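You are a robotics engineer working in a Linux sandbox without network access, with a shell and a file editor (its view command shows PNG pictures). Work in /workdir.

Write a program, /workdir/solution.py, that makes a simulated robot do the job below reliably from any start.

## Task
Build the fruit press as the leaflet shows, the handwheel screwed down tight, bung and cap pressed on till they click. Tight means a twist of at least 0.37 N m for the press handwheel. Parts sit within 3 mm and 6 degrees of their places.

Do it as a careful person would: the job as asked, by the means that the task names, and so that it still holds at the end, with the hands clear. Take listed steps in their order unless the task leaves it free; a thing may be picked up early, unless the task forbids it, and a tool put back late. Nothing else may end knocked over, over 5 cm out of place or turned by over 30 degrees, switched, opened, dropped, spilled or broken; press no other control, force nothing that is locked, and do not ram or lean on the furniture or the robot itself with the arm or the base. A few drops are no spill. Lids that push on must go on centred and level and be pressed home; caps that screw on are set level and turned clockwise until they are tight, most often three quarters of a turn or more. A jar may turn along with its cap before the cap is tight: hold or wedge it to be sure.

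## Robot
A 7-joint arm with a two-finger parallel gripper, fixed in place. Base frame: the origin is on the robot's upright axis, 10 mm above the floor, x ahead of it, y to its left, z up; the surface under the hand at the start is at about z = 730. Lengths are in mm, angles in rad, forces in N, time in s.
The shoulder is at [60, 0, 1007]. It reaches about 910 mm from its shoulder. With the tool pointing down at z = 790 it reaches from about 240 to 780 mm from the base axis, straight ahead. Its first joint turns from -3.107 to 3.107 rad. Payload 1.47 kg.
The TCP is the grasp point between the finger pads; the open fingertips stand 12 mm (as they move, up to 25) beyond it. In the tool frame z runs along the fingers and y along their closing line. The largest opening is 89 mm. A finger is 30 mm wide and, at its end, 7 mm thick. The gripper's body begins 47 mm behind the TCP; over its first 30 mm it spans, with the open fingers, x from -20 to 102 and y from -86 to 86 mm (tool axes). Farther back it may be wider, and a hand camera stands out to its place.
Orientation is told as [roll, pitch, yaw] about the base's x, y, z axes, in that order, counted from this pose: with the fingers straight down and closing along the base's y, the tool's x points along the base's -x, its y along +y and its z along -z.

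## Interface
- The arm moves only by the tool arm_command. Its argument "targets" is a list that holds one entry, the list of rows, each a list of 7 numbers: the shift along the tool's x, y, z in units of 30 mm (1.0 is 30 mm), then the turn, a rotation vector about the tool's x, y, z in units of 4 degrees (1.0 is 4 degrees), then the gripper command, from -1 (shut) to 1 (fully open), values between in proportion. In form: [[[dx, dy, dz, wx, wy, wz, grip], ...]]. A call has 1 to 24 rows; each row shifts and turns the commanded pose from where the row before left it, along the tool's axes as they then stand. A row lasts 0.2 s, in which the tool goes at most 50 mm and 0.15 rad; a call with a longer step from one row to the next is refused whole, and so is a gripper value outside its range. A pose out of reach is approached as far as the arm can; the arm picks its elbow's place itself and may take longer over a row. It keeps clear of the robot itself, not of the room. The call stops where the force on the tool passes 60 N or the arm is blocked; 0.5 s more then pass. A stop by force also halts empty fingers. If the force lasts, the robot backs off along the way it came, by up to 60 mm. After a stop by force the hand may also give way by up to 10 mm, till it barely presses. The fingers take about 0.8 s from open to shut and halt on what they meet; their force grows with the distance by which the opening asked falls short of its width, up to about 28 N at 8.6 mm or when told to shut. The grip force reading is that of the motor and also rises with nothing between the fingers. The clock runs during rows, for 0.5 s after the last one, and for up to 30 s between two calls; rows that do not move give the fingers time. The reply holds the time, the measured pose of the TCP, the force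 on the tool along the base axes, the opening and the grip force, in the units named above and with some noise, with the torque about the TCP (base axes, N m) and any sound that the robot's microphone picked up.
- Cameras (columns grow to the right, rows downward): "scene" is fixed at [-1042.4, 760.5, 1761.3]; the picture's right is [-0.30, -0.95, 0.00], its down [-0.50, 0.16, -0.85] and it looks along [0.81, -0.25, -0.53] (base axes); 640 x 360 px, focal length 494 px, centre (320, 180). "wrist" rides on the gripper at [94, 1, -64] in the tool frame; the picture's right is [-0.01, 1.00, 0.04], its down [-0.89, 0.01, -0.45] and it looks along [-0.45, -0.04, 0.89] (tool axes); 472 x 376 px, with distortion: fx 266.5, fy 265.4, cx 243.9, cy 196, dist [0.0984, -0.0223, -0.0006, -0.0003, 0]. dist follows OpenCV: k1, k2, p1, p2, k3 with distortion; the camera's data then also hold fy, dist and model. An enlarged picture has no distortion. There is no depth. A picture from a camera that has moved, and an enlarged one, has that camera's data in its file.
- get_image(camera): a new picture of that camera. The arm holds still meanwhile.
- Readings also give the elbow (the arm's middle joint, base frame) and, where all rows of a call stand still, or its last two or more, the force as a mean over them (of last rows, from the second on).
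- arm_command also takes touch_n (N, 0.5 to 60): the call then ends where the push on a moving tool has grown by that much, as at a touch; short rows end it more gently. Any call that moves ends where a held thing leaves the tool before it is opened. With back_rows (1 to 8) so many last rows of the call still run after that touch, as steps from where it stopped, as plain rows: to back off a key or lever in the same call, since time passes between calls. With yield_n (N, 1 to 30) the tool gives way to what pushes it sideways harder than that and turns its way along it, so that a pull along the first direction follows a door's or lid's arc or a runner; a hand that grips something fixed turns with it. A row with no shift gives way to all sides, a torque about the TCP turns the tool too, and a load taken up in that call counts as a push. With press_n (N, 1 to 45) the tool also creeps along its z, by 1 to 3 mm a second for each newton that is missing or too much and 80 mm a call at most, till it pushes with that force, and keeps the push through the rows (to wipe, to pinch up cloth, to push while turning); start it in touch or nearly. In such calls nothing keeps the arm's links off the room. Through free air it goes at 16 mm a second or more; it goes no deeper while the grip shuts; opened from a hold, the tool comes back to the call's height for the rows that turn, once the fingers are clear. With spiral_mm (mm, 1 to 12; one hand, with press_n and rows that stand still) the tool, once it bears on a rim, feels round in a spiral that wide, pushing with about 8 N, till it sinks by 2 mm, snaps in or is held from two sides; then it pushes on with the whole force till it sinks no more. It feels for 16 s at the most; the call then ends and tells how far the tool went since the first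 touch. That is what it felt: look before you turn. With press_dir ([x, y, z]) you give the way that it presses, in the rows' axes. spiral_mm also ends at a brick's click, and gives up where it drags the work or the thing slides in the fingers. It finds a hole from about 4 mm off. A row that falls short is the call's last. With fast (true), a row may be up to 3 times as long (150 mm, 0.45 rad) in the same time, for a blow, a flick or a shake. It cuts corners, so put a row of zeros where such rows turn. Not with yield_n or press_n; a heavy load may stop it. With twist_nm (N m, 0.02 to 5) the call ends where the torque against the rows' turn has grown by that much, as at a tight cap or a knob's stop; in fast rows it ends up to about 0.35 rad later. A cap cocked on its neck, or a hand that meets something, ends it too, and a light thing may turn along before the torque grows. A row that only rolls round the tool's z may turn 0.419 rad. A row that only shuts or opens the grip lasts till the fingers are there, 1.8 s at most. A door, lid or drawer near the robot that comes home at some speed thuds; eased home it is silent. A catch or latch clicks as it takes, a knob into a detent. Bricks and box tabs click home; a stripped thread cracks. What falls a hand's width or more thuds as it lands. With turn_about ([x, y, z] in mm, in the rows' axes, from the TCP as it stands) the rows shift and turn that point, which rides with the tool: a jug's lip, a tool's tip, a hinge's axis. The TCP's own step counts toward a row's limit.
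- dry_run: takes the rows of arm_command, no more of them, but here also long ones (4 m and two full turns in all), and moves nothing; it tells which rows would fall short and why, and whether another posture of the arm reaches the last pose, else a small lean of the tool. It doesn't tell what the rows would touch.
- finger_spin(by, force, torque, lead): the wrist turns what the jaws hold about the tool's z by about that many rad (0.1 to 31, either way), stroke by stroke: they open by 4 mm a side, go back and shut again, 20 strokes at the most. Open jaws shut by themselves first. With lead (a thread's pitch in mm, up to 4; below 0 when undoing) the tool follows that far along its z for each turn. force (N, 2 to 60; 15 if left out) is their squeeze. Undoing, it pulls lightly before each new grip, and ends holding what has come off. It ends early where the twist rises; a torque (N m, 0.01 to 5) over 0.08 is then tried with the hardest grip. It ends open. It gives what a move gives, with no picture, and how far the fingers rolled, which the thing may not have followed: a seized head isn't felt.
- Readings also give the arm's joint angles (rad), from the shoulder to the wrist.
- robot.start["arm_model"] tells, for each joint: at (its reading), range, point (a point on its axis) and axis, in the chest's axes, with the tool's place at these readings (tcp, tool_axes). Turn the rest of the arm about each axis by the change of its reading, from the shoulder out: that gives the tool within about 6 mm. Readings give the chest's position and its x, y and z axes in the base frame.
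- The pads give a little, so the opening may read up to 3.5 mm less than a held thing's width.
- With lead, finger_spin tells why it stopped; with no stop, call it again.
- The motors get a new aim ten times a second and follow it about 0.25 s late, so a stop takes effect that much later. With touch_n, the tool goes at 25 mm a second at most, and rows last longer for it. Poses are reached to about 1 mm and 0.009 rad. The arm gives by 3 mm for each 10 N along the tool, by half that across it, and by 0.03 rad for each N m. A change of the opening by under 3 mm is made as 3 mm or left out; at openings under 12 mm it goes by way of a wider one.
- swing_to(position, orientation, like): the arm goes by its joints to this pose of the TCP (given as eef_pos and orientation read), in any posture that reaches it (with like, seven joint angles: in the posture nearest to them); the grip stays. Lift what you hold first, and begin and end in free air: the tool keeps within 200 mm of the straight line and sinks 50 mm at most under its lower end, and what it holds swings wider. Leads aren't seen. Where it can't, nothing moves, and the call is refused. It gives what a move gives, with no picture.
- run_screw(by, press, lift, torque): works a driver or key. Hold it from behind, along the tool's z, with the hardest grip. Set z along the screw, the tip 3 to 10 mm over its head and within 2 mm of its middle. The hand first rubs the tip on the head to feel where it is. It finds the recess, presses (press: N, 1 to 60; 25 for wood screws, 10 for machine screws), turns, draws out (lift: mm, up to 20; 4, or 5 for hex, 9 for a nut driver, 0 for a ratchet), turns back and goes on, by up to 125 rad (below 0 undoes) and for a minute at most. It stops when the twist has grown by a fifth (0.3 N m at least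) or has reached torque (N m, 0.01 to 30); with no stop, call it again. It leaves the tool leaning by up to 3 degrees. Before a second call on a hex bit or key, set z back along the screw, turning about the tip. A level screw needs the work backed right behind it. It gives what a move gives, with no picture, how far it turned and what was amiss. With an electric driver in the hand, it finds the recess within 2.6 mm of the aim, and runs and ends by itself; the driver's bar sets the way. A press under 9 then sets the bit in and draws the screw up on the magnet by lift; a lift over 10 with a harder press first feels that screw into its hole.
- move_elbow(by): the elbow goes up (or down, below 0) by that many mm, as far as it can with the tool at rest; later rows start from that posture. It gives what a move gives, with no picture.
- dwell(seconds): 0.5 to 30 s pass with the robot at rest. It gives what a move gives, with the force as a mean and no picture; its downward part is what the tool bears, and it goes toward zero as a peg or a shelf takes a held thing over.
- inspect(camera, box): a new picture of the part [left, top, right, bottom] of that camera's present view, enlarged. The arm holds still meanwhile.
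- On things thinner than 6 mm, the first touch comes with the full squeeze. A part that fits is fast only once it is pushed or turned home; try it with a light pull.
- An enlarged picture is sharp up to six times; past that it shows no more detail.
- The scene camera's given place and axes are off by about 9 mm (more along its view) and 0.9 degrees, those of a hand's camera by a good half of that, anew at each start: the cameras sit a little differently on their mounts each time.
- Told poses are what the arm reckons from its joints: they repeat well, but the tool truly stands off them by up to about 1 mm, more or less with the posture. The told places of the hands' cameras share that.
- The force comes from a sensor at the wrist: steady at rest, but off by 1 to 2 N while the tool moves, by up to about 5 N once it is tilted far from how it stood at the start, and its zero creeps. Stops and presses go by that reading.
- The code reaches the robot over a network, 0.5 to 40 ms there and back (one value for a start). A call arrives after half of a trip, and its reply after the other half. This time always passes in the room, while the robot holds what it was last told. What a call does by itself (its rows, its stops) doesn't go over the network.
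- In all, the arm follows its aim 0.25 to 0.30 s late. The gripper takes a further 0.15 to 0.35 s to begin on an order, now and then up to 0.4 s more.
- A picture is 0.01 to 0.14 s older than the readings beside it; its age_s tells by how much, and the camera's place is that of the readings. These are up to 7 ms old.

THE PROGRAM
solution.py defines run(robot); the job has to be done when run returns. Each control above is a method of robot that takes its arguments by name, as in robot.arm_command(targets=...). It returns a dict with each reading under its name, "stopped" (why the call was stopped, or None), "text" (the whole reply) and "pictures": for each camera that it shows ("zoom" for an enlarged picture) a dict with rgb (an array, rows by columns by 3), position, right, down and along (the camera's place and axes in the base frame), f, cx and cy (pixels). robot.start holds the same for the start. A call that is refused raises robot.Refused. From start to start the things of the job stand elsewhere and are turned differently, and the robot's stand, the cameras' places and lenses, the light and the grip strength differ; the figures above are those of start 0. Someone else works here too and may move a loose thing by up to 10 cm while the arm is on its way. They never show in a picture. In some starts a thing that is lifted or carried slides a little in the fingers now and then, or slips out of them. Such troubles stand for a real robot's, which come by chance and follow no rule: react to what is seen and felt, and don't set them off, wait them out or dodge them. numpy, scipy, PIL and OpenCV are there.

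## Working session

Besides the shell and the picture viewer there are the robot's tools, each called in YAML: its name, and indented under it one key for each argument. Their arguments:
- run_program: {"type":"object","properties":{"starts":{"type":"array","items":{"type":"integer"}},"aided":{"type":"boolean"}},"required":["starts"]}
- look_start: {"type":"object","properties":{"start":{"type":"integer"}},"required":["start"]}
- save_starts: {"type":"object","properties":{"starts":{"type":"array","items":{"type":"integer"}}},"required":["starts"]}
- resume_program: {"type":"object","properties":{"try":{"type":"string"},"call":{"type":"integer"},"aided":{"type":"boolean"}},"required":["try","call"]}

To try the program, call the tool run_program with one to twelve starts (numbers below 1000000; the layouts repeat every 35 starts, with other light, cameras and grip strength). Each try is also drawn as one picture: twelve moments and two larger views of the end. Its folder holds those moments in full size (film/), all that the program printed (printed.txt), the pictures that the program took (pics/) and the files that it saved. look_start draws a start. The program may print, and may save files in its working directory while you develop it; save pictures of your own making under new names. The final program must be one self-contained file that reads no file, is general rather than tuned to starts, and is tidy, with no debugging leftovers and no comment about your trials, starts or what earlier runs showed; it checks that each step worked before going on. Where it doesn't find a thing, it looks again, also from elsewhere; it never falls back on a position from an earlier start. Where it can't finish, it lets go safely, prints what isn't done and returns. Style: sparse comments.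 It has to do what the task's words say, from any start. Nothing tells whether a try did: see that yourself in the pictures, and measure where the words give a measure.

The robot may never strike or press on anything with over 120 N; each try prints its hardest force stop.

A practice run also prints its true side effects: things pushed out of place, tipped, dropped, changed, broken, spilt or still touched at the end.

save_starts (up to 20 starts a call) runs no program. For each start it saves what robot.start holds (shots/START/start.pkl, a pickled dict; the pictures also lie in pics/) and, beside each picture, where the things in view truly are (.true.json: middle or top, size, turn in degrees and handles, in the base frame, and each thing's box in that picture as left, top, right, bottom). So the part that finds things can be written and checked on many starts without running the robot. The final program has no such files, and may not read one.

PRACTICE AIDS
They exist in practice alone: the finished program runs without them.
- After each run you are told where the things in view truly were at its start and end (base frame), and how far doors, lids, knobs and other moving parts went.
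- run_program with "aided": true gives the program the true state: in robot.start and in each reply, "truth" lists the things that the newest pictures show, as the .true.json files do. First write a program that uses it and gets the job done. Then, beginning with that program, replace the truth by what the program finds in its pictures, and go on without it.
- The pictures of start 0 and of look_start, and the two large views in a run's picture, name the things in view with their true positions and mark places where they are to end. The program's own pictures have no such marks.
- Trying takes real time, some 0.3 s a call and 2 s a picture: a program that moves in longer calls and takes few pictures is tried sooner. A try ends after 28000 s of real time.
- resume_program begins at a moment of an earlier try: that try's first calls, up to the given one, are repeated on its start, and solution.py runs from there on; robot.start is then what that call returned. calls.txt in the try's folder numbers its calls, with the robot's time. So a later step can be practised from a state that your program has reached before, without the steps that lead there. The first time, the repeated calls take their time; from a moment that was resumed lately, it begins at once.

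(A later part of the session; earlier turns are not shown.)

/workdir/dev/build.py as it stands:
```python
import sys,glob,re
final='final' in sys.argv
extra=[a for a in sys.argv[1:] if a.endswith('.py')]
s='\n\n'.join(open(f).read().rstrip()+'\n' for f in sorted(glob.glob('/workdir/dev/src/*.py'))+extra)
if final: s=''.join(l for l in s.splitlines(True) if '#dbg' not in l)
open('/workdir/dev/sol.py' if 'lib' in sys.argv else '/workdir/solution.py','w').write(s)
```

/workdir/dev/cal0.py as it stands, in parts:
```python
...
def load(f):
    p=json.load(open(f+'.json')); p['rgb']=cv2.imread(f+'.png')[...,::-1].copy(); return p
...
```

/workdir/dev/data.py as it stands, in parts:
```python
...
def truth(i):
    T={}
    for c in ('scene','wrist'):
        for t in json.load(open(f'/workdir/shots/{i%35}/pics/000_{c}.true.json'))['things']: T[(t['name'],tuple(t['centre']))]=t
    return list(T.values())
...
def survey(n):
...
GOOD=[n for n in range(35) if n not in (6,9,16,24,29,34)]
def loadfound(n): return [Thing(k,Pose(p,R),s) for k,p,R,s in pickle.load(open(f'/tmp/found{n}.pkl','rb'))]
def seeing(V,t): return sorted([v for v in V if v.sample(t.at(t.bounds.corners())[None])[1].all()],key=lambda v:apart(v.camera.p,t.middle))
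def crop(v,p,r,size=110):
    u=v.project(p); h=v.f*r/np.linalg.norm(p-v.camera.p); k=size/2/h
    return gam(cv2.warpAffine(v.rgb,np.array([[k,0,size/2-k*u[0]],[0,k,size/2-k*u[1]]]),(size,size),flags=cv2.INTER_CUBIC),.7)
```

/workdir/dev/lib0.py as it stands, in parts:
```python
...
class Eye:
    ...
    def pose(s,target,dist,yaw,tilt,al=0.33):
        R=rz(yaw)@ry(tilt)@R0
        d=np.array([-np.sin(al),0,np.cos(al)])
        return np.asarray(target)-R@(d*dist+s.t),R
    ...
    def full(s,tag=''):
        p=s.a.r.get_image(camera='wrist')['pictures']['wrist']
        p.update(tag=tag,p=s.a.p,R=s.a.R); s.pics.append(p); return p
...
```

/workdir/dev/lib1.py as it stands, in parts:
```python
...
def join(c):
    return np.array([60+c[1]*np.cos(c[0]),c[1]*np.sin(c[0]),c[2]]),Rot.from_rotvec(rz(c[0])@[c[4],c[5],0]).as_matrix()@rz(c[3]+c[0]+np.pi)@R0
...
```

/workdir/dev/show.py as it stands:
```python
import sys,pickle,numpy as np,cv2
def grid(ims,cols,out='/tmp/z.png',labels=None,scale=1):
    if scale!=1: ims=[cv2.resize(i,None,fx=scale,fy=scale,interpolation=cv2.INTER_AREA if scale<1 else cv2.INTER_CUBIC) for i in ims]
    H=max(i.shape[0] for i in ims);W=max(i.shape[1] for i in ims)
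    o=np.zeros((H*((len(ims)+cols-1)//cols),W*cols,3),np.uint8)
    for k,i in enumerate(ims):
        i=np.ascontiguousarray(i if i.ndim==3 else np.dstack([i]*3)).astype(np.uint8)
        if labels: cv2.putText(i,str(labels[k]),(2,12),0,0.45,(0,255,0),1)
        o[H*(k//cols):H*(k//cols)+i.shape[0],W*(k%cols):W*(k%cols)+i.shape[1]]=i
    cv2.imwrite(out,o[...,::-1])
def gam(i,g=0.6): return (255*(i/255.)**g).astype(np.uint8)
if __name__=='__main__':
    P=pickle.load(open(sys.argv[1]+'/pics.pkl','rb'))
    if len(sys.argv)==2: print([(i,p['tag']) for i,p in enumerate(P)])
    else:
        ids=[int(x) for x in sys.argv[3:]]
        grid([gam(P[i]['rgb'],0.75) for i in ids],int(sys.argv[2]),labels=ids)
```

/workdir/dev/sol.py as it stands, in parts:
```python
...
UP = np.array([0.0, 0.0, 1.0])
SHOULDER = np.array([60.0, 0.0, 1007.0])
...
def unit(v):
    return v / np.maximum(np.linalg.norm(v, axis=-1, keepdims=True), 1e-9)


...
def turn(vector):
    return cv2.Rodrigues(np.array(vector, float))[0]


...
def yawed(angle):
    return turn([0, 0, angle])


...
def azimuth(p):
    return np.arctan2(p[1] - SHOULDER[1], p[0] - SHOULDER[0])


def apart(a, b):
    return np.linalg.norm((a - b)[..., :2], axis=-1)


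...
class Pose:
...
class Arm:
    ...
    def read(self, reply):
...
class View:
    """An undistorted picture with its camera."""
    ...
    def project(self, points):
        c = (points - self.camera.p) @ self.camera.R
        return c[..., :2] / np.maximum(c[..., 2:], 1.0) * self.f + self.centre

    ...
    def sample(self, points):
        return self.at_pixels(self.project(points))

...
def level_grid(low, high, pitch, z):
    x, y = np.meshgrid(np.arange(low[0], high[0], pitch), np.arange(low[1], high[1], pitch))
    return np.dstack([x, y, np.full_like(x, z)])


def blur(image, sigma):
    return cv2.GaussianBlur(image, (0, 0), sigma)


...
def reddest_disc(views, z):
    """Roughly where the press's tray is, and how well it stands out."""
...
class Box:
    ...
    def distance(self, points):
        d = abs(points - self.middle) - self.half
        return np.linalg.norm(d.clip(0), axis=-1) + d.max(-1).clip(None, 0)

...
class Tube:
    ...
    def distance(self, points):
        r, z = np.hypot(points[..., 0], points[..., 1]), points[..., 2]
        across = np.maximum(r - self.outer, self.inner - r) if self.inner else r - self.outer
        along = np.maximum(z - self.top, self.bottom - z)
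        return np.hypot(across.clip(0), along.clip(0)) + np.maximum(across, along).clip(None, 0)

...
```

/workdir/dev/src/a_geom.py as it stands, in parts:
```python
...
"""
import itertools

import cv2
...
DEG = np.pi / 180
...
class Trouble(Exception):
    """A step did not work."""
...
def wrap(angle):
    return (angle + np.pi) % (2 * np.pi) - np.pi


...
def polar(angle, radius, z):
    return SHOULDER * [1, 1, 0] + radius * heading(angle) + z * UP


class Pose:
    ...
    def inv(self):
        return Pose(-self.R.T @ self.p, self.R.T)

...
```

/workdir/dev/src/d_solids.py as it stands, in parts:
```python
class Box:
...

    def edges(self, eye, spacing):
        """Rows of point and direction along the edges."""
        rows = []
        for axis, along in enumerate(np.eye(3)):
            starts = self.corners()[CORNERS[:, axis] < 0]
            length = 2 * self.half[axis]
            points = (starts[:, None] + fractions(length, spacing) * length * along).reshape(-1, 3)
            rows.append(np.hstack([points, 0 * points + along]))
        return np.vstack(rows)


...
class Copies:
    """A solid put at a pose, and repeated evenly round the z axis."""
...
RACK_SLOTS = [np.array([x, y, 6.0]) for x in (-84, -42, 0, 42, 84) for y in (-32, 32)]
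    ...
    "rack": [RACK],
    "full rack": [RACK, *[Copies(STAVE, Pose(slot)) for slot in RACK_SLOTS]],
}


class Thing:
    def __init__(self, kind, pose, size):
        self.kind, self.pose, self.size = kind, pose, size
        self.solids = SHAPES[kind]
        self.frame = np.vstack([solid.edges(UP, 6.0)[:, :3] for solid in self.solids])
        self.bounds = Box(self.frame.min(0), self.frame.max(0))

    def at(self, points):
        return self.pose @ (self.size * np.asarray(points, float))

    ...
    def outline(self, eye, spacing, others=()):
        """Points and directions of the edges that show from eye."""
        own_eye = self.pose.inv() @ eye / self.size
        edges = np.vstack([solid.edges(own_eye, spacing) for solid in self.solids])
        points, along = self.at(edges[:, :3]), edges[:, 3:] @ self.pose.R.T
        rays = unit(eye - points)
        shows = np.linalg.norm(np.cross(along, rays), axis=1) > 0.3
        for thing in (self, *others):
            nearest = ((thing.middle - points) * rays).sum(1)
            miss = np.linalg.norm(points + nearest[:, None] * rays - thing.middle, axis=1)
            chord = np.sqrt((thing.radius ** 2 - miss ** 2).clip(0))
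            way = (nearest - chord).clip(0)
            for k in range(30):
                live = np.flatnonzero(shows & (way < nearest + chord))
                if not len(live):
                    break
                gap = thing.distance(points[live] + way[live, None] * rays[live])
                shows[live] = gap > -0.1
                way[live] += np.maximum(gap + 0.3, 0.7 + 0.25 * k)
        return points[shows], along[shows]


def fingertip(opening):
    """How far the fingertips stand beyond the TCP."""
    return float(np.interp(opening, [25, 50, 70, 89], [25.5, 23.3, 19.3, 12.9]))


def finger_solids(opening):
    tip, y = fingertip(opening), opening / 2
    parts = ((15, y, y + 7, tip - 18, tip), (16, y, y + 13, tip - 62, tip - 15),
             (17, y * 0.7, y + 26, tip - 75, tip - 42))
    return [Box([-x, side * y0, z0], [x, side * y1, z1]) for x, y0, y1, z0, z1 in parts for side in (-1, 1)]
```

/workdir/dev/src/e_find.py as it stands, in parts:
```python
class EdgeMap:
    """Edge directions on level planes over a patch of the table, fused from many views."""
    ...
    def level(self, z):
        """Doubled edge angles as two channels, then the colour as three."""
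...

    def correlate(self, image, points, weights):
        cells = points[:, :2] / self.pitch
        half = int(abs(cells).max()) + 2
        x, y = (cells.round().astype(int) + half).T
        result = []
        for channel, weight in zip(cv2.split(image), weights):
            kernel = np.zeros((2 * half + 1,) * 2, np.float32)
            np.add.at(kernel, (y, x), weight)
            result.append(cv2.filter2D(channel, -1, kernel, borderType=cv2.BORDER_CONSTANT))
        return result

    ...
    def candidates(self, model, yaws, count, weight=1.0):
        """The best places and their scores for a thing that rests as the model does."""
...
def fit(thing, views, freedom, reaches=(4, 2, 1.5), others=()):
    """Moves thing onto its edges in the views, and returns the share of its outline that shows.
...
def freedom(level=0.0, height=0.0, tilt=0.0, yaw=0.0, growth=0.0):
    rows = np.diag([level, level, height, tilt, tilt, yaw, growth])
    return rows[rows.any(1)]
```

View /tmp/z.png

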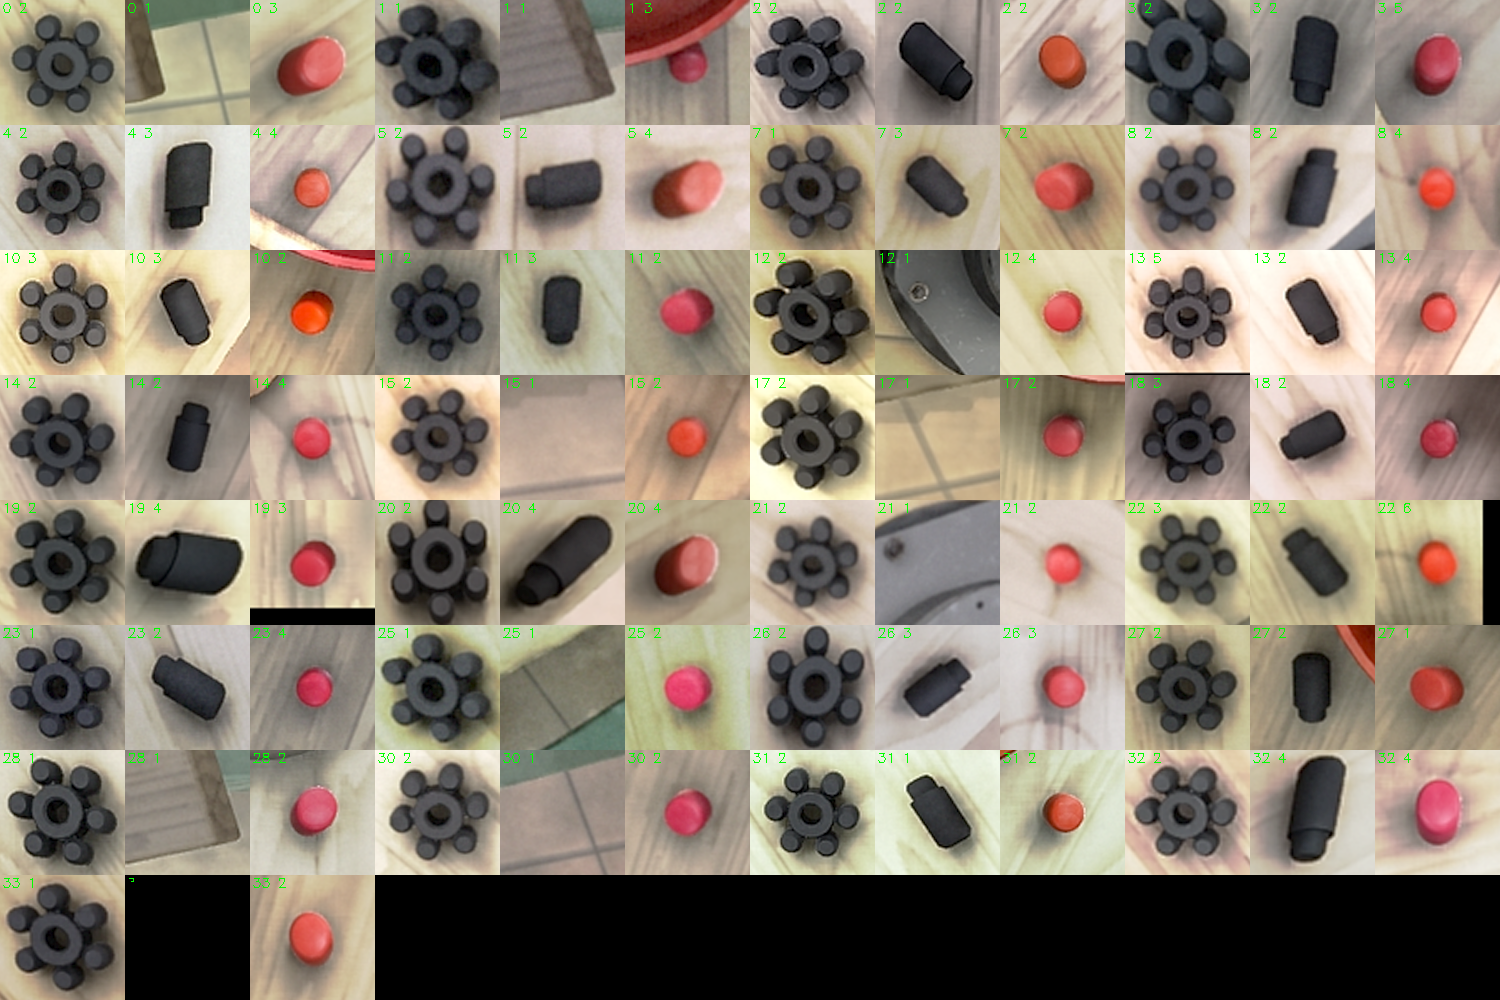

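```bash
cd /workdir && cat > /tmp/b.py <<'E'
import sys; sys.path.insert(0,'/workdir/dev')
from data import *
ims=[]
for n in (0,3,7):
    wide,zoom,tiles,c,z=survey(n)
    s=pickle.load(open(f'/workdir/shots/{n}/start.pkl','rb')); v=View(s['pictures']['scene'],Pose())
    b=loadfound(n)[0]; p=c+unit((c-SHOULDER)*[1,1,0])*230+60*UP
    ims.append(crop(v,p,350,470)); ims.append(gam(wide[3].rgb))
    g=level_grid([-50,-350],[450,350],1.5,0); g=Pose(b.pose.p,yawed(azimuth(c)))@g
    o=0;k=1e-9
    for w in wide+tiles:
        t,u=w.sample(g); o=o+t*u[...,None]; k=k+u[...,None]
    ims.append(gam(np.clip(np.exp(o/k)-20,0,255)))
grid(ims,3)
E
python3 /tmp/b.py; grep -l -i leaflet shots/*/pics/*.true.json | head
```

```text
(no output)
```

View /tmp/z.png

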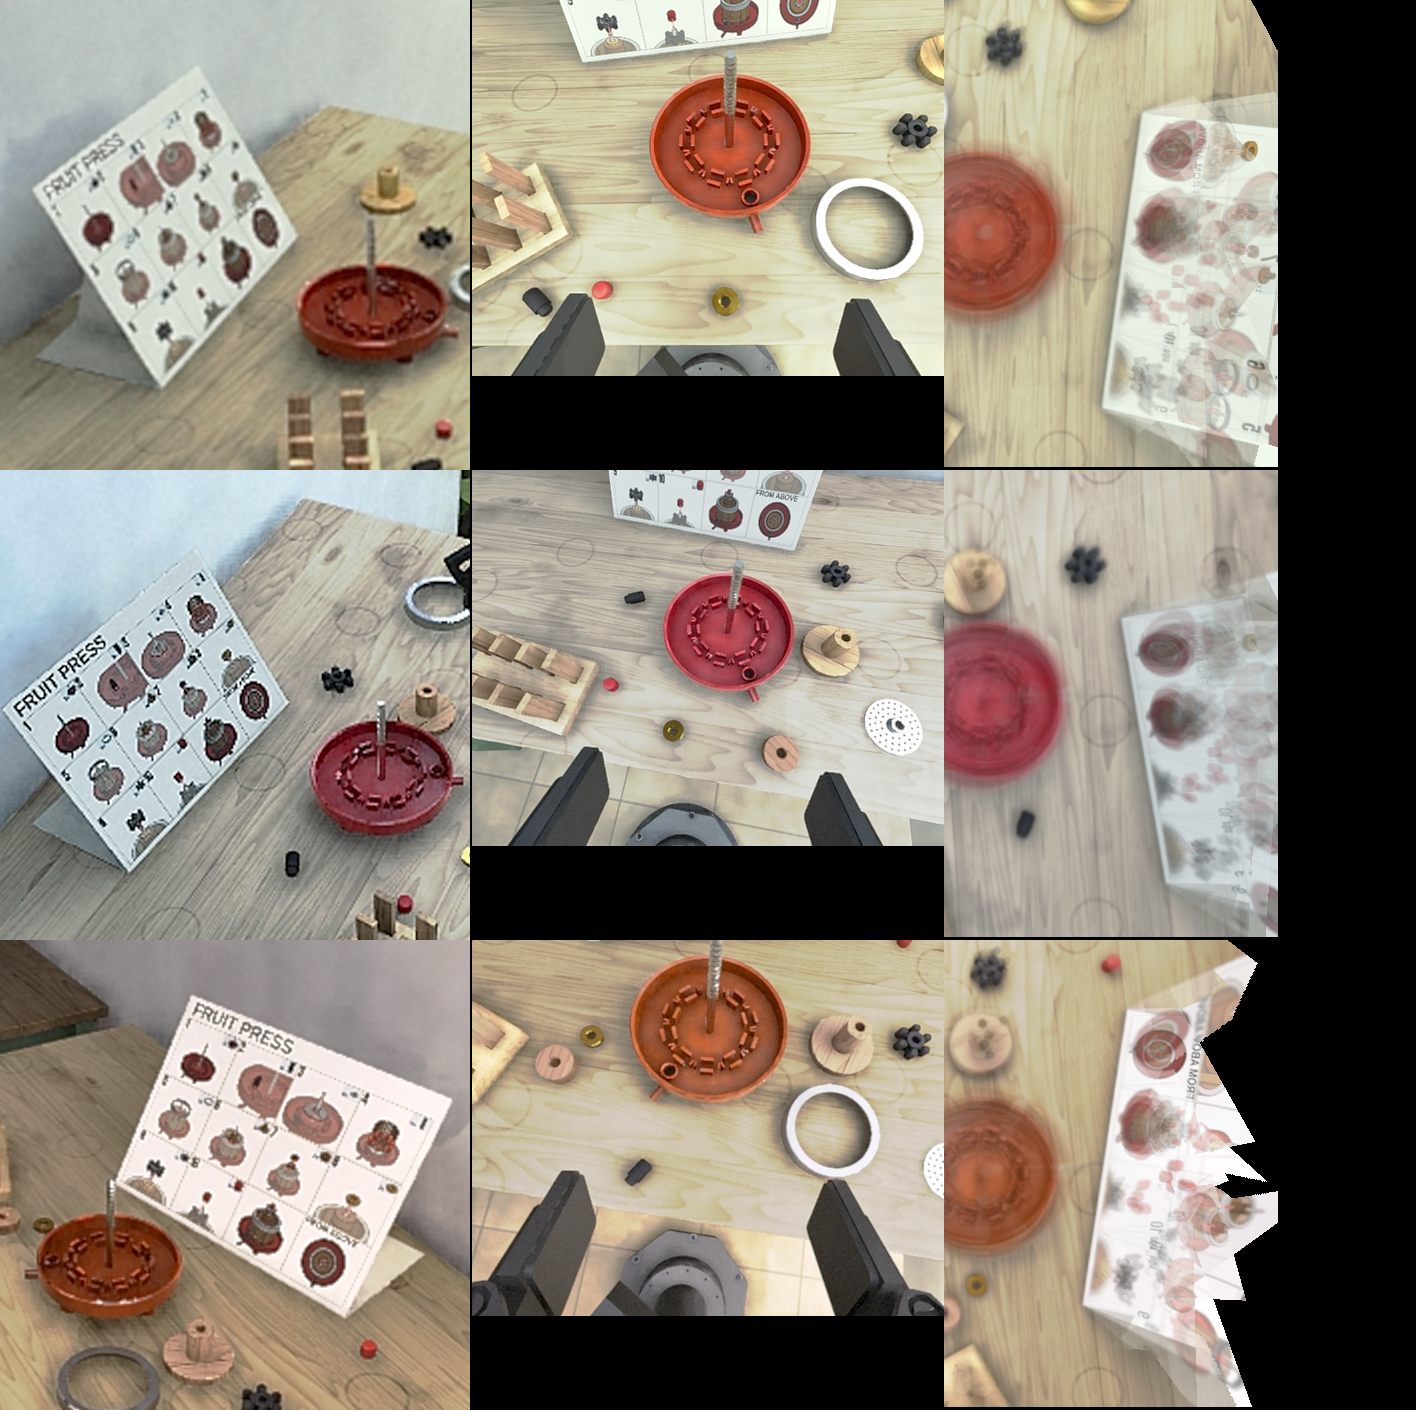

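```bash
cd /workdir && cat > /tmp/b.py <<'E'
import sys; sys.path.insert(0,'/workdir/dev')
from data import *
for n,px,oy in ((0,[(163,390),(298,238),(199,67),(33,187)],0),(3,[(128,872),(289,702),(194,548),(2,707)],470),(7,[(116,1183),(350,1317),(451,1102),(191,995)],940)):
    wide,zoom,tiles,c,z=survey(n)
    s=pickle.load(open(f'/workdir/shots/{n}/start.pkl','rb')); v=View(s['pictures']['scene'],Pose())
    p=c+unit((c-SHOULDER)*[1,1,0])*230+60*UP
    u=v.project(p); h=v.f*350/np.linalg.norm(p-v.camera.p); k=235/h
    uv=(np.array(px)-[0,oy]-235)/k+u
    def res(x):
        P=Pose([x[0],x[1],z],yawed(x[2])@turn([0,x[3],0]))@np.array([[0,x[4]/2,0],[0,-x[4]/2,0],[0,-x[4]/2,x[5]],[0,x[4]/2,x[5]]])
        return (v.project(P)-uv).ravel()
    r=least_squares(res,[p[0],p[1],azimuth(c),.5,430,330],x_scale=[100,100,1,1,100,100]); print(r.x*[1,1,57.3,57.3,1,1],r.fun)
E
python3 /tmp/b.py
```

```text
[555.  496.8  51.5  29.9 447.3 323.3] [-0.1 -0.3  0.1  0.3 -0.1 -0.4  0.1  0.3]
[511.1 748.2  46.   30.5 399.9 286.8] [ 0.4 -0.3 -0.4  0.2  0.4 -0.1 -0.5  0.2]
[656.4 436.   47.2  28.3 447.7 316. ] [ 0.6 -0.1 -0.7 -0.1  0.7 -0.2 -0.6  0.4]
```

```bash
cd /workdir
cat > /tmp/b.py <<'E'
import sys; sys.path.insert(0,'/workdir/dev')
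from data import *
np.set_printoptions(precision=2)
R={}
for n in GOOD:
    wide,zoom,tiles,c,z=survey(n)
    for t in loadfound(n)[2:]:
        em=EdgeMap(tiles,t.middle-110,t.middle+110,z)
        col=em.level(12)[...,2:]; r=apart(em.grid,t.middle)
        ins=np.min([t.distance(em.grid+UP*h) for h in (1,5,10,18)],0)<-.5; out=(r>t.radius+8)&(r<t.radius+20)&(col[...,0]>1)
        d=np.median(col[ins],0)-np.median(col[out],0)
        R.setdefault(t.kind,[]).append([d.mean(),d[0]-d[1],d[1]-d[2],d[0]-d[2]])
for k,v in R.items(): print(k,*[np.percentile(x,[0,10,50,90,100]) for x in np.array(v).T])
E
python3 /tmp/b.py
```

```text
hoop [-0.64 -0.32  0.03  0.16  0.3 ] [-0.22 -0.11 -0.06 -0.    0.04] [-0.36 -0.28 -0.16 -0.08  0.02] [-0.46 -0.38 -0.23 -0.1   0.07]
pressing plate [-0.3  -0.25 -0.11  0.03  0.11] [0.07 0.08 0.12 0.2  0.31] [-0.09  0.01  0.14  0.27  0.33] [-0.02  0.17  0.28  0.38  0.48]
drain grid [-0.35 -0.23 -0.06  0.08  0.14] [-0.13 -0.07 -0.03  0.01  0.07] [-0.21 -0.14 -0.07 -0.02  0.04] [-0.34 -0.2  -0.1  -0.02  0.06]
block [-0.44 -0.26 -0.09  0.1   0.25] [0.07 0.13 0.19 0.3  0.38] [-0.12 -0.03  0.08  0.22  0.29] [0.03 0.21 0.28 0.39 0.46]
handwheel [-1.29 -1.27 -1.16 -0.97 -0.91] [-0.14 -0.11 -0.06 -0.01  0.04] [-0.31 -0.29 -0.19 -0.11 -0.1 ] [-0.38 -0.37 -0.25 -0.14 -0.07]
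thrust ring [-0.86 -0.71 -0.39 -0.15 -0.03] [-0.03  0.05  0.12  0.21  0.32] [0.2  0.3  0.47 0.62 0.83] [0.25 0.36 0.59 0.77 1.04]
bung [-1.58 -1.49 -1.24  0.09  0.24] [-0.13 -0.09 -0.04  0.08  0.21] [-0.31 -0.24 -0.13  0.01  0.08] [-0.36 -0.33 -0.17  0.08  0.17]
cap [-0.8  -0.63 -0.48 -0.4  -0.32] [0.66 0.85 1.01 1.22 1.34] [-0.73 -0.46 -0.2   0.12  0.73] [0.51 0.65 0.81 1.08 1.97]
```

```bash
cd /workdir && python3 - <<'E'
p='dev/src/d_solids.py'; s=open(p).read()
s=s.replace('''    def edges(self, eye, spacing):
        """Rows of point''','''    def surface(self, spacing):
        steps = [np.linspace(-1, 1, int(2 * half / spacing) + 2) for half in self.half]
        lattice = np.array(list(itertools.product(*steps)))
        return self.middle + self.half * lattice[abs(lattice).max(1) == 1]

    def edges(self, eye, spacing):
        """Rows of point''')
s=s.replace('''for slot in RACK_SLOTS]],
}''','''for slot in RACK_SLOTS]],
    "leaflet": [Copies(Box([0, -240, 0], [5, 240, 340]), Pose(R=turn([0, 29 * DEG, 0]))), Box([100, -230, 0], [230, 230, 170])],
}''')
s=s.replace('''        self.bounds = Box(self.frame.min(0), self.frame.max(0))
''','''        self.bounds = Box(self.frame.min(0), self.frame.max(0))
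        self.mapped = None, None, None
''')
s=s.replace('''        return points[shows], along[shows]
''','''        return points[shows], along[shows]

    def heights(self):
        """The corner and the heights of a map of the thing from above, in cells of 1 mm."""
        if self.mapped[0] is not self.pose:
            points = self.at(self.frame)
            low, high = points.min(0), points.max(0)
            grid = level_grid((low - 20).round(), high + 20, 1.0, high[2])
            probes = grid.reshape(-1, 3)
            live = np.arange(len(probes))
            while len(live):
                gap = self.distance(probes[live])
                probes[live, 2] -= gap.clip(0)
                probes[live[probes[live, 2] < low[2]], 2] = 0
                live = live[(gap > 0.4) & (probes[live, 2] > 0)]
            self.mapped = self.pose, grid[0, 0, :2].astype(int), grid[..., 2].astype(np.float32)
        return self.mapped[1:]
''')
s+='''

@functools.lru_cache(None)
def hand_cloud(opening):
    """Points on the fingers, the gripper's body and the flange."""
    body = [Box([-23, -53, -45], [23, 53, -80]), Box([-38, -53, -100], [38, 53, -150]),
            Box([-58, -35, -73], [-20, 35, -118]), Box([-17, -opening / 2 - 40, -40], [17, opening / 2 + 40, -85]),
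            Box([-48, -48, -150], [48, 48, -290])]
    return np.vstack([box.surface(4) for box in finger_solids(opening)] + [box.surface(9) for box in body])
'''
open(p,'w').write(s)
p='dev/src/a_geom.py'; s=open(p).read()
s=s.replace("import itertools\n","import functools\nimport itertools\n")
open(p,'w').write(s)
p='dev/src/e_find.py'; s=open(p).read()
s=s.replace('''    def correlate(self''','''    def tint(self, colour, width):
        """From 0 to 1, how far patches up to that width stand out toward a colour."""
        kernel = np.ones((int(width / self.pitch),) * 2, np.uint8)
        excess = cv2.morphologyEx(blur(self.level(12)[..., 2:] @ colour, 2), cv2.MORPH_TOPHAT, kernel)
        return blur(excess, width / self.pitch / 10).clip(0, 1)

    def correlate(self''')
open(p,'w').write(s)
E
cat > dev/src/f_bench.py <<'E'
DARK, RED, BRASS, WOOD = (-0.4, -0.4, -0.4), (1.8, -1.8, 0), (0, 5, -5), (9, -9, 0)

# For each kind: its colour, the turn after which it looks the same, and the least score that finds it.
LOOKS = {
    "full rack": (None, 180, 0.27), "hoop": (None, 0, 0.4), "pressing plate": (None, 0, 0.36),
    "drain grid": (None, 0, 0.42), "stave": (None, 180, 0.45), "block": (WOOD, 0, 0.36), "handwheel": (DARK, 60, 0.17),
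    "thrust ring": (BRASS, 0, 0.36), "bung": (DARK, 0, 0.17), "cap": (RED, 0, 0.25),
}


class Relief:
    """The heights of everything on the table, grown by a margin."""
    LOW, HIGH = np.array([-900, -1400]), np.array([1500, 1400])

    def __init__(self, things, table, margin):
        self.heights = np.full((self.HIGH - self.LOW)[::-1], table + 1, np.float32)
        kernel = cv2.getStructuringElement(cv2.MORPH_ELLIPSE, (2 * margin + 1,) * 2)
        for thing in things:
            corner, patch = thing.heights()
            x, y = corner - self.LOW
            window = self.heights[y:y + patch.shape[0], x:x + patch.shape[1]]
            np.maximum(window, cv2.dilate(patch, kernel) + margin, out=window)

    def overlap(self, points):
        """How far the points have to rise to be clear."""
        x, y = (points[:, :2].round().astype(int).clip(self.LOW, self.HIGH - 1) - self.LOW).T
        return (self.heights[y, x] - points[:, 2]).max()


class Bench:
    """What is known to be on the table."""

    def __init__(self, table, views, near):
        self.table = table
        edges = EdgeMap(views, near - 140, near + 140, table)
        close = apart(edges.grid, near) < 25
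        sizes = np.arange(0.88, 1.12, 0.01)
        scores = [edges.candidates(Thing("base", Pose(), size), [0], 1, close)[0][0] for size in sizes]
        model = Thing("base", Pose(), sizes[np.argmax(scores)])
        score, self.base = edges.candidates(model, np.arange(0, 360, 2) * DEG, 1, close)[0]
        if score < 0.35:
            raise Trouble("the base was not found")
        fit(self.base, views, freedom(level=2, height=0.2, yaw=0.03, growth=0.01))
        self.size = self.base.size
        self.things = [self.base]

    def all(self, kind):
        return [thing for thing in self.things if thing.kind == kind]

    def relief(self, margin, without=()):
        return Relief([thing for thing in self.things if thing not in without], self.table, margin)

    def find_leaflet(self, views):
        """By its foot: a long step from wood to white behind the base."""
        centre = self.base.pose.p
        edges = EdgeMap(views, centre - 520, centre + 520, self.table, 3.0)
        white = edges.level(0)[..., 2:] @ np.float32([-0.5, 0, 1.5])
        white[white < 1] = white.max()
        foot = np.array([[x, y, 0] for x in (-7, -4, 4, 7) for y in range(-213, 214, 3)])
        best = -np.inf, None
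        for yaw in azimuth(centre) + np.arange(-30, 31) * DEG:
            ahead, aside, _ = np.moveaxis((edges.grid - centre) @ yawed(yaw), 2, 0)
            step = edges.correlate(white, foot @ yawed(-yaw), [np.sign(foot[:, 0])])[0]
            _, score, _, (x, y) = cv2.minMaxLoc(step * (abs(ahead - 225) < 100) * (abs(aside) < 150))
            if score > best[0]:
                best = score, Pose(edges.grid[y, x], yawed(yaw))
        self.things.append(Thing("leaflet", best[1], 1.0))

    def spot(self, kind, edges, lying=False, height=0.0):
        """The likeliest place of such a thing where no other is known to be, with its score."""
        colour, period, least = LOOKS[kind]
        model = Thing(kind, Pose(R=turn([0, np.pi / 2 * lying, 0])), self.size)
        model.pose += UP * (height - model.at(model.frame)[:, 2].min()) - model.middle * [1, 1, 0]
        width = 2 * apart(model.at(model.frame), model.middle).max()
        x, y = np.moveaxis(edges.grid[..., :2].astype(int) - Relief.LOW, 2, 0)
        weight = (self.relief(7).heights[y, x] < self.table + height + 9) & (apart(edges.grid, SHOULDER) < 950)
        if colour:
            weight = weight * edges.tint(colour, width + 15)
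        yaws = np.arange(0, (360 if lying else period or 1) * DEG, min(0.26, 15 / width))
        score, thing = edges.candidates(model, yaws, 1, weight)[0]
        return score / least, thing
E
cat > /tmp/a.py <<'E'
import sys; sys.path.insert(0,'/workdir/dev')
from data import *
NAME={'hoop':'basket hoop','block':'pressing block'}
for n in GOOD[int(sys.argv[1])::2]:
    wide,zoom,tiles,c,z=survey(n); T=truth(n); t0=time.time()
    B=Bench(z,zoom,reddest_disc(wide,z+45)[0]); b=B.base
    B.find_leaflet(wide+tiles); L=B.things[-1]
    arc=np.array([polar(azimuth(b.pose.p)+a,r,0) for a in np.linspace(-1.5,1.5,13) for r in (200,950)])
    em=EdgeMap(tiles,arc.min(0),arc.max(0),z)
    o=f'n{n:2d} L {(L.pose.inv()@b.pose.p)[:2].round()} {wrap(L.pose.yaw-azimuth(b.pose.p))/DEG:.0f} {wrap(b.pose.yaw-L.pose.yaw-np.pi)/DEG:.0f}'
    for k in ('full rack','hoop','pressing plate','drain grid','block','block','handwheel','thrust ring','bung','cap'):
        sc,t=B.spot(k,em,k=='bung'); B.things.append(t)
        tr=np.array([t['centre'] for t in T if t['name']==NAME.get(k,k)]).reshape(-1,3)
        V=seeing(tiles,t) or tiles
        q=fit(t,V,freedom(3,yaw=.1))
        o+=f' | {k[-4:]} {sc:.1f} q{q:.2f}'+('!' if len(tr) and apart(tr,t.middle).min()>2 else '')
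    o+=' || '+' '.join('%.1f'%B.spot(k,em,k=='bung')[0] for k in ('hoop','pressing plate','drain grid','block','handwheel','thrust ring','bung','cap'))
    print(o,flush=True)
    pickle.dump([(t.kind,t.pose.p,t.pose.R,t.size) for t in B.things],open(f'/tmp/found{n}.pkl','wb'))
E
export OMP_NUM_THREADS=1; time (timeout 570 python3 /tmp/a.py 0 > /tmp/o0 & sleep 1; timeout 570 python3 /tmp/a.py 1 > /tmp/o1; wait); cat /tmp/o0 /tmp/o1 | grep -v ^cal | sort
```

```text
n 0 L [-219.   -4.] 9 10 | rack 1.8 q0.35 | hoop 1.7 q0.33 | late 1.5 q0.34 | grid 1.7 q0.44 | lock 1.7 q0.37 | lock 1.5 q0.35 | heel 2.0 q0.27 | ring 1.6 q0.26 | bung 1.7 q0.36 | cap 2.0 q0.35 || 1.7 1.1 0.8 0.4 0.5 0.4 1.6 0.3
n 1 L [-147.   77.] 5 -11 | rack 1.5 q0.25 | hoop 1.7 q0.31 | late 1.5 q0.35 | grid 1.7 q0.40 | lock 1.4 q0.33 | lock 1.4 q0.32 | heel 1.7 q0.27 | ring 1.5 q0.30 | bung 1.6 q0.31 | cap 2.3 q0.27 || 1.7 1.2 0.9 0.4 0.3 0.1 1.3 0.4
n 2 L [-182.   38.] 10 30 | rack 1.5 q0.36 | hoop 1.7 q0.37 | late 1.3 q0.38 | grid 1.2 q0.36 | lock 1.5 q0.39 | lock 1.3 q0.32 | heel 1.5 q0.28 | ring 1.6 q0.36 | bung 2.4 q0.40 | cap 2.5 q0.34 || 1.7 1.2 0.9 0.2 0.5 0.2 1.4 0.3
n 3 L [-234. -114.] -7 36 | rack 1.7 q0.32 | hoop 1.7 q0.25 | late 1.6 q0.34 | grid 1.6 q0.34 | lock 1.5 q0.39 | lock 1.4 q0.29 | heel 1.7 q0.25 | ring 2.0 q0.30 | bung 2.7 q0.32 | cap 2.6 q0.36 || 1.7 1.0 0.8 0.3 0.5 0.2 1.2 0.8
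n 4 L [-182.   83.] -13 44 | rack 1.6 q0.24 | hoop 1.5 q0.26 | late 1.5 q0.34 | grid 1.3 q0.29 | lock 1.5 q0.38 | lock 1.4 q0.37 | heel 2.5 q0.33 | ring 1.5 q0.38 | bung 2.6 q0.27 | cap 2.9 q0.42 || 1.5 1.3 0.9 0.3 0.6 0.3 1.9 0.4
n 5 L [-159. -149.] -30 41 | rack 1.8 q0.25 | hoop 1.6 q0.19 | late 1.5 q0.32 | grid 1.4 q0.29 | lock 1.8 q0.33! | lock 1.5 q0.26 | heel 2.0 q0.20 | ring 1.5 q0.25 | bung 2.7 q0.30 | cap 1.8 q0.27 || 1.6 1.1 0.9 0.4 0.6 0.2 1.3 0.2
n 7 L [-183.   66.] 10 -47 | rack 1.7 q0.29 | hoop 1.8 q0.31 | late 1.8 q0.50 | grid 1.6 q0.27 | lock 1.8 q0.37 | lock 1.5 q0.38 | heel 1.8 q0.29 | ring 2.1 q0.33 | bung 2.3 q0.30 | cap 2.0 q0.27 || 1.8 1.1 0.8 0.4 0.5 0.4 1.2 0.4
n 8 L [-224.   15.] -13 16 | rack 1.5 q0.26 | hoop 1.7 q0.21 | late 1.5 q0.34 | grid 1.5 q0.29 | lock 1.6 q0.27 | lock 1.6 q0.31 | heel 2.3 q0.27 | ring 1.6 q0.28 | bung 2.3 q0.28 | cap 2.8 q0.36 || 1.7 1.2 0.9 0.3 0.5 0.4 1.3 0.3
n10 L [-216.  -40.] -8 30 | rack 1.9 q0.26 | hoop 1.8 q0.30 | late 1.5 q0.33! | grid 1.3 q0.38 | lock 1.4 q0.35! | lock 1.2 q0.34 | heel 1.7 q0.32 | ring 1.6 q0.33 | bung 2.2 q0.28 | cap 2.5 q0.28 || 1.8 1.1 0.8 0.4 0.5 0.4 1.7 0.9
n11 L [-271.   49.] -3 -36 | rack 1.8 q0.26 | hoop 1.4 q0.26 | late 1.7 q0.35 | grid 1.6 q0.28 | lock 1.7 q0.36 | lock 1.5 q0.29 | heel 1.7 q0.30 | ring 1.6 q0.28 | bung 2.1 q0.27 | cap 2.0 q0.21 || 1.4 1.0 0.9 0.4 0.4 0.4 1.1 0.1
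n12 L [-287.   72.] -6 -53 | rack 1.6 q0.24 | hoop 1.8 q0.36! | late 1.5 q0.40 | grid 1.5 q0.38 | lock 1.5 q0.38 | lock 1.4 q0.41 | heel 1.6 q0.32 | ring 1.9 q0.35 | bung 1.9 q0.33 | cap 2.5 q0.28 || 1.8 1.2 0.9 0.4 0.4 0.3 1.1 0.2
n13 L [-199.   85.] -8 3 | rack 1.6 q0.29 | hoop 1.5 q0.27 | late 1.2 q0.38 | grid 0.8 q0.11! | lock 1.4 q0.38 | lock 1.4 q0.34 | heel 2.6 q0.31 | ring 1.5 q0.32 | bung 2.7 q0.34 | cap 3.0 q0.38 || 0.3 0.5 0.7 0.3 0.6 0.1 1.7 0.3
n14 L [-169.  -67.] -12 13 | rack 1.7 q0.26 | hoop 1.6 q0.33 | late 1.7 q0.44 | grid 1.4 q0.30 | lock 1.5 q0.35 | lock 1.5 q0.34! | heel 1.4 q0.34 | ring 1.8 q0.34 | bung 2.3 q0.35 | cap 2.7 q0.30 || 1.6 1.3 1.0 0.5 0.4 0.2 1.1 0.3
n15 L [-205. -137.] -25 -36 | rack 1.5 q0.21 | hoop 1.7 q0.32 | late 1.6 q0.40 | grid 1.3 q0.23 | lock 1.4 q0.26 | lock 1.3 q0.28 | heel 1.6 q0.29 | ring 1.9 q0.29 | bung 1.5 q0.21 | cap 2.4 q0.20 || 1.7 1.2 1.0 0.3 0.4 0.3 0.9 0.5
n17 L [-183. -134.] -1 54 | rack 1.8 q0.26 | hoop 1.8 q0.45! | late 1.4 q0.15! | grid 1.2 q0.33 | lock 1.6 q0.37! | lock 1.5 q0.34 | heel 2.1 q0.26 | ring 1.8 q0.33 | bung 1.9 q0.45 | cap 2.5 q0.28 || 0.5 1.3 0.9 0.6 0.5 0.4 1.2 1.3
n18 L [-129.  -39.] -6 -30 | rack 1.8 q0.29 | hoop 1.5 q0.30 | late 1.5 q0.35 | grid 1.2 q0.37 | lock 1.5 q0.32 | lock 1.4 q0.29 | heel 2.2 q0.32 | ring 2.0 q0.31 | bung 2.1 q0.32 | cap 2.8 q0.32 || 1.5 1.2 0.9 0.4 0.5 0.2 1.4 0.2
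n19 L [-229.  -87.] -16 -24 | rack 1.7 q0.30 | hoop 1.7 q0.23 | late 1.4 q0.32 | grid 1.4 q0.30 | lock 1.5 q0.35 | lock 1.4 q0.34 | heel 1.7 q0.26 | ring 2.1 q0.30 | bung 2.1 q0.30 | cap 2.2 q0.25 || 1.7 1.0 0.9 0.4 0.4 0.3 1.1 0.4
n20 L [-230.   28.] -20 49 | rack 1.4 q0.25 | hoop 1.7 q0.25 | late 1.7 q0.39 | grid 1.6 q0.27 | lock 1.6 q0.34 | lock 1.3 q0.29 | heel 2.3 q0.26 | ring 1.9 q0.29 | bung 2.2 q0.28 | cap 2.1 q0.32 || 1.7 1.2 0.9 0.4 0.5 0.2 0.9 0.7
n21 L [-160. -144.] -12 5 | rack 1.6 q0.26 | hoop 1.6 q0.25 | late 1.8 q0.31 | grid 1.6 q0.34 | lock 1.5 q0.30! | lock 1.3 q0.26! | heel 1.9 q0.30 | ring 1.8 q0.27 | bung 2.3 q0.31 | cap 2.5 q0.29 || 1.6 1.2 0.9 0.3 0.6 0.3 1.2 0.3
n22 L [-179. -150.] -18 25 | rack 1.8 q0.23 | hoop 1.6 q0.22 | late 1.7 q0.37 | grid 1.4 q0.25 | lock 1.4 q0.25 | lock 1.3 q0.30 | heel 2.5 q0.30 | ring 2.0 q0.32 | bung 2.9 q0.26 | cap 2.5 q0.21 || 1.6 1.1 0.9 0.4 0.6 0.4 1.6 0.4
real	9m31.018s
user	18m45.285s
sys	0m2.538s
```

```bash
cd /workdir && python3 - <<'E'
p='dev/src/f_bench.py'; s=open(p).read()
s=s.replace('''        weight = (self.relief(7).heights[y, x] < self.table + height + 9) & (apart(edges.grid, SHOULDER) < 950)
''','''        free = (self.relief(0).heights[y, x] < self.table + height + 2) & (apart(edges.grid, SHOULDER) < 1020)
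        room = cv2.distanceTransform(free.astype(np.uint8), cv2.DIST_L2, 5) * edges.pitch
        weight = room > 0.42 * np.ptp(model.at(model.frame)[:, :2], axis=0).min()
''')
open(p,'w').write(s)
E
cat >> dev/data.py <<'E'
def loadbench(n):
    B=Bench.__new__(Bench); B.things=loadfound(n); B.base=B.things[0]; B.size=B.base.size; B.table=B.things[1].pose.p[2]; return B
E
cat > /tmp/b.py <<'E'
import sys; sys.path.insert(0,'/workdir/dev')
from data import *
ims=[];L=[]
for n in (0,4,10,13,17,22):
    wide,zoom,tiles,c,z=survey(n); B=loadbench(n); b=B.base
    arc=np.array([polar(azimuth(b.pose.p)+a,r,0) for a in np.linspace(-1.5,1.5,13) for r in (200,950)])
    em=EdgeMap(tiles,arc.min(0),arc.max(0),z)
    sc,t=B.spot('bung',em,True)
    im=np.ascontiguousarray(gam(np.clip(np.exp(em.level(12)[...,2:])-20,0,255),.8))
    for th in B.things+[t]:
        for p in (th.at(th.frame)-em.grid[0,0])/1.5: cv2.circle(im,(int(p[0]),int(p[1])),1,(255,0,255) if th is t else (0,255,255),-1)
    x,y,w,h=cv2.boundingRect((im.max(2)>0).astype(np.uint8)); im=im[y:y+h,x:x+w]
    ims.append(cv2.resize(im,None,fx=.6,fy=.6,interpolation=cv2.INTER_AREA)); L.append(n)
grid(ims,3,labels=L)
E
python3 /tmp/b.py
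```

```text
(no output)
```

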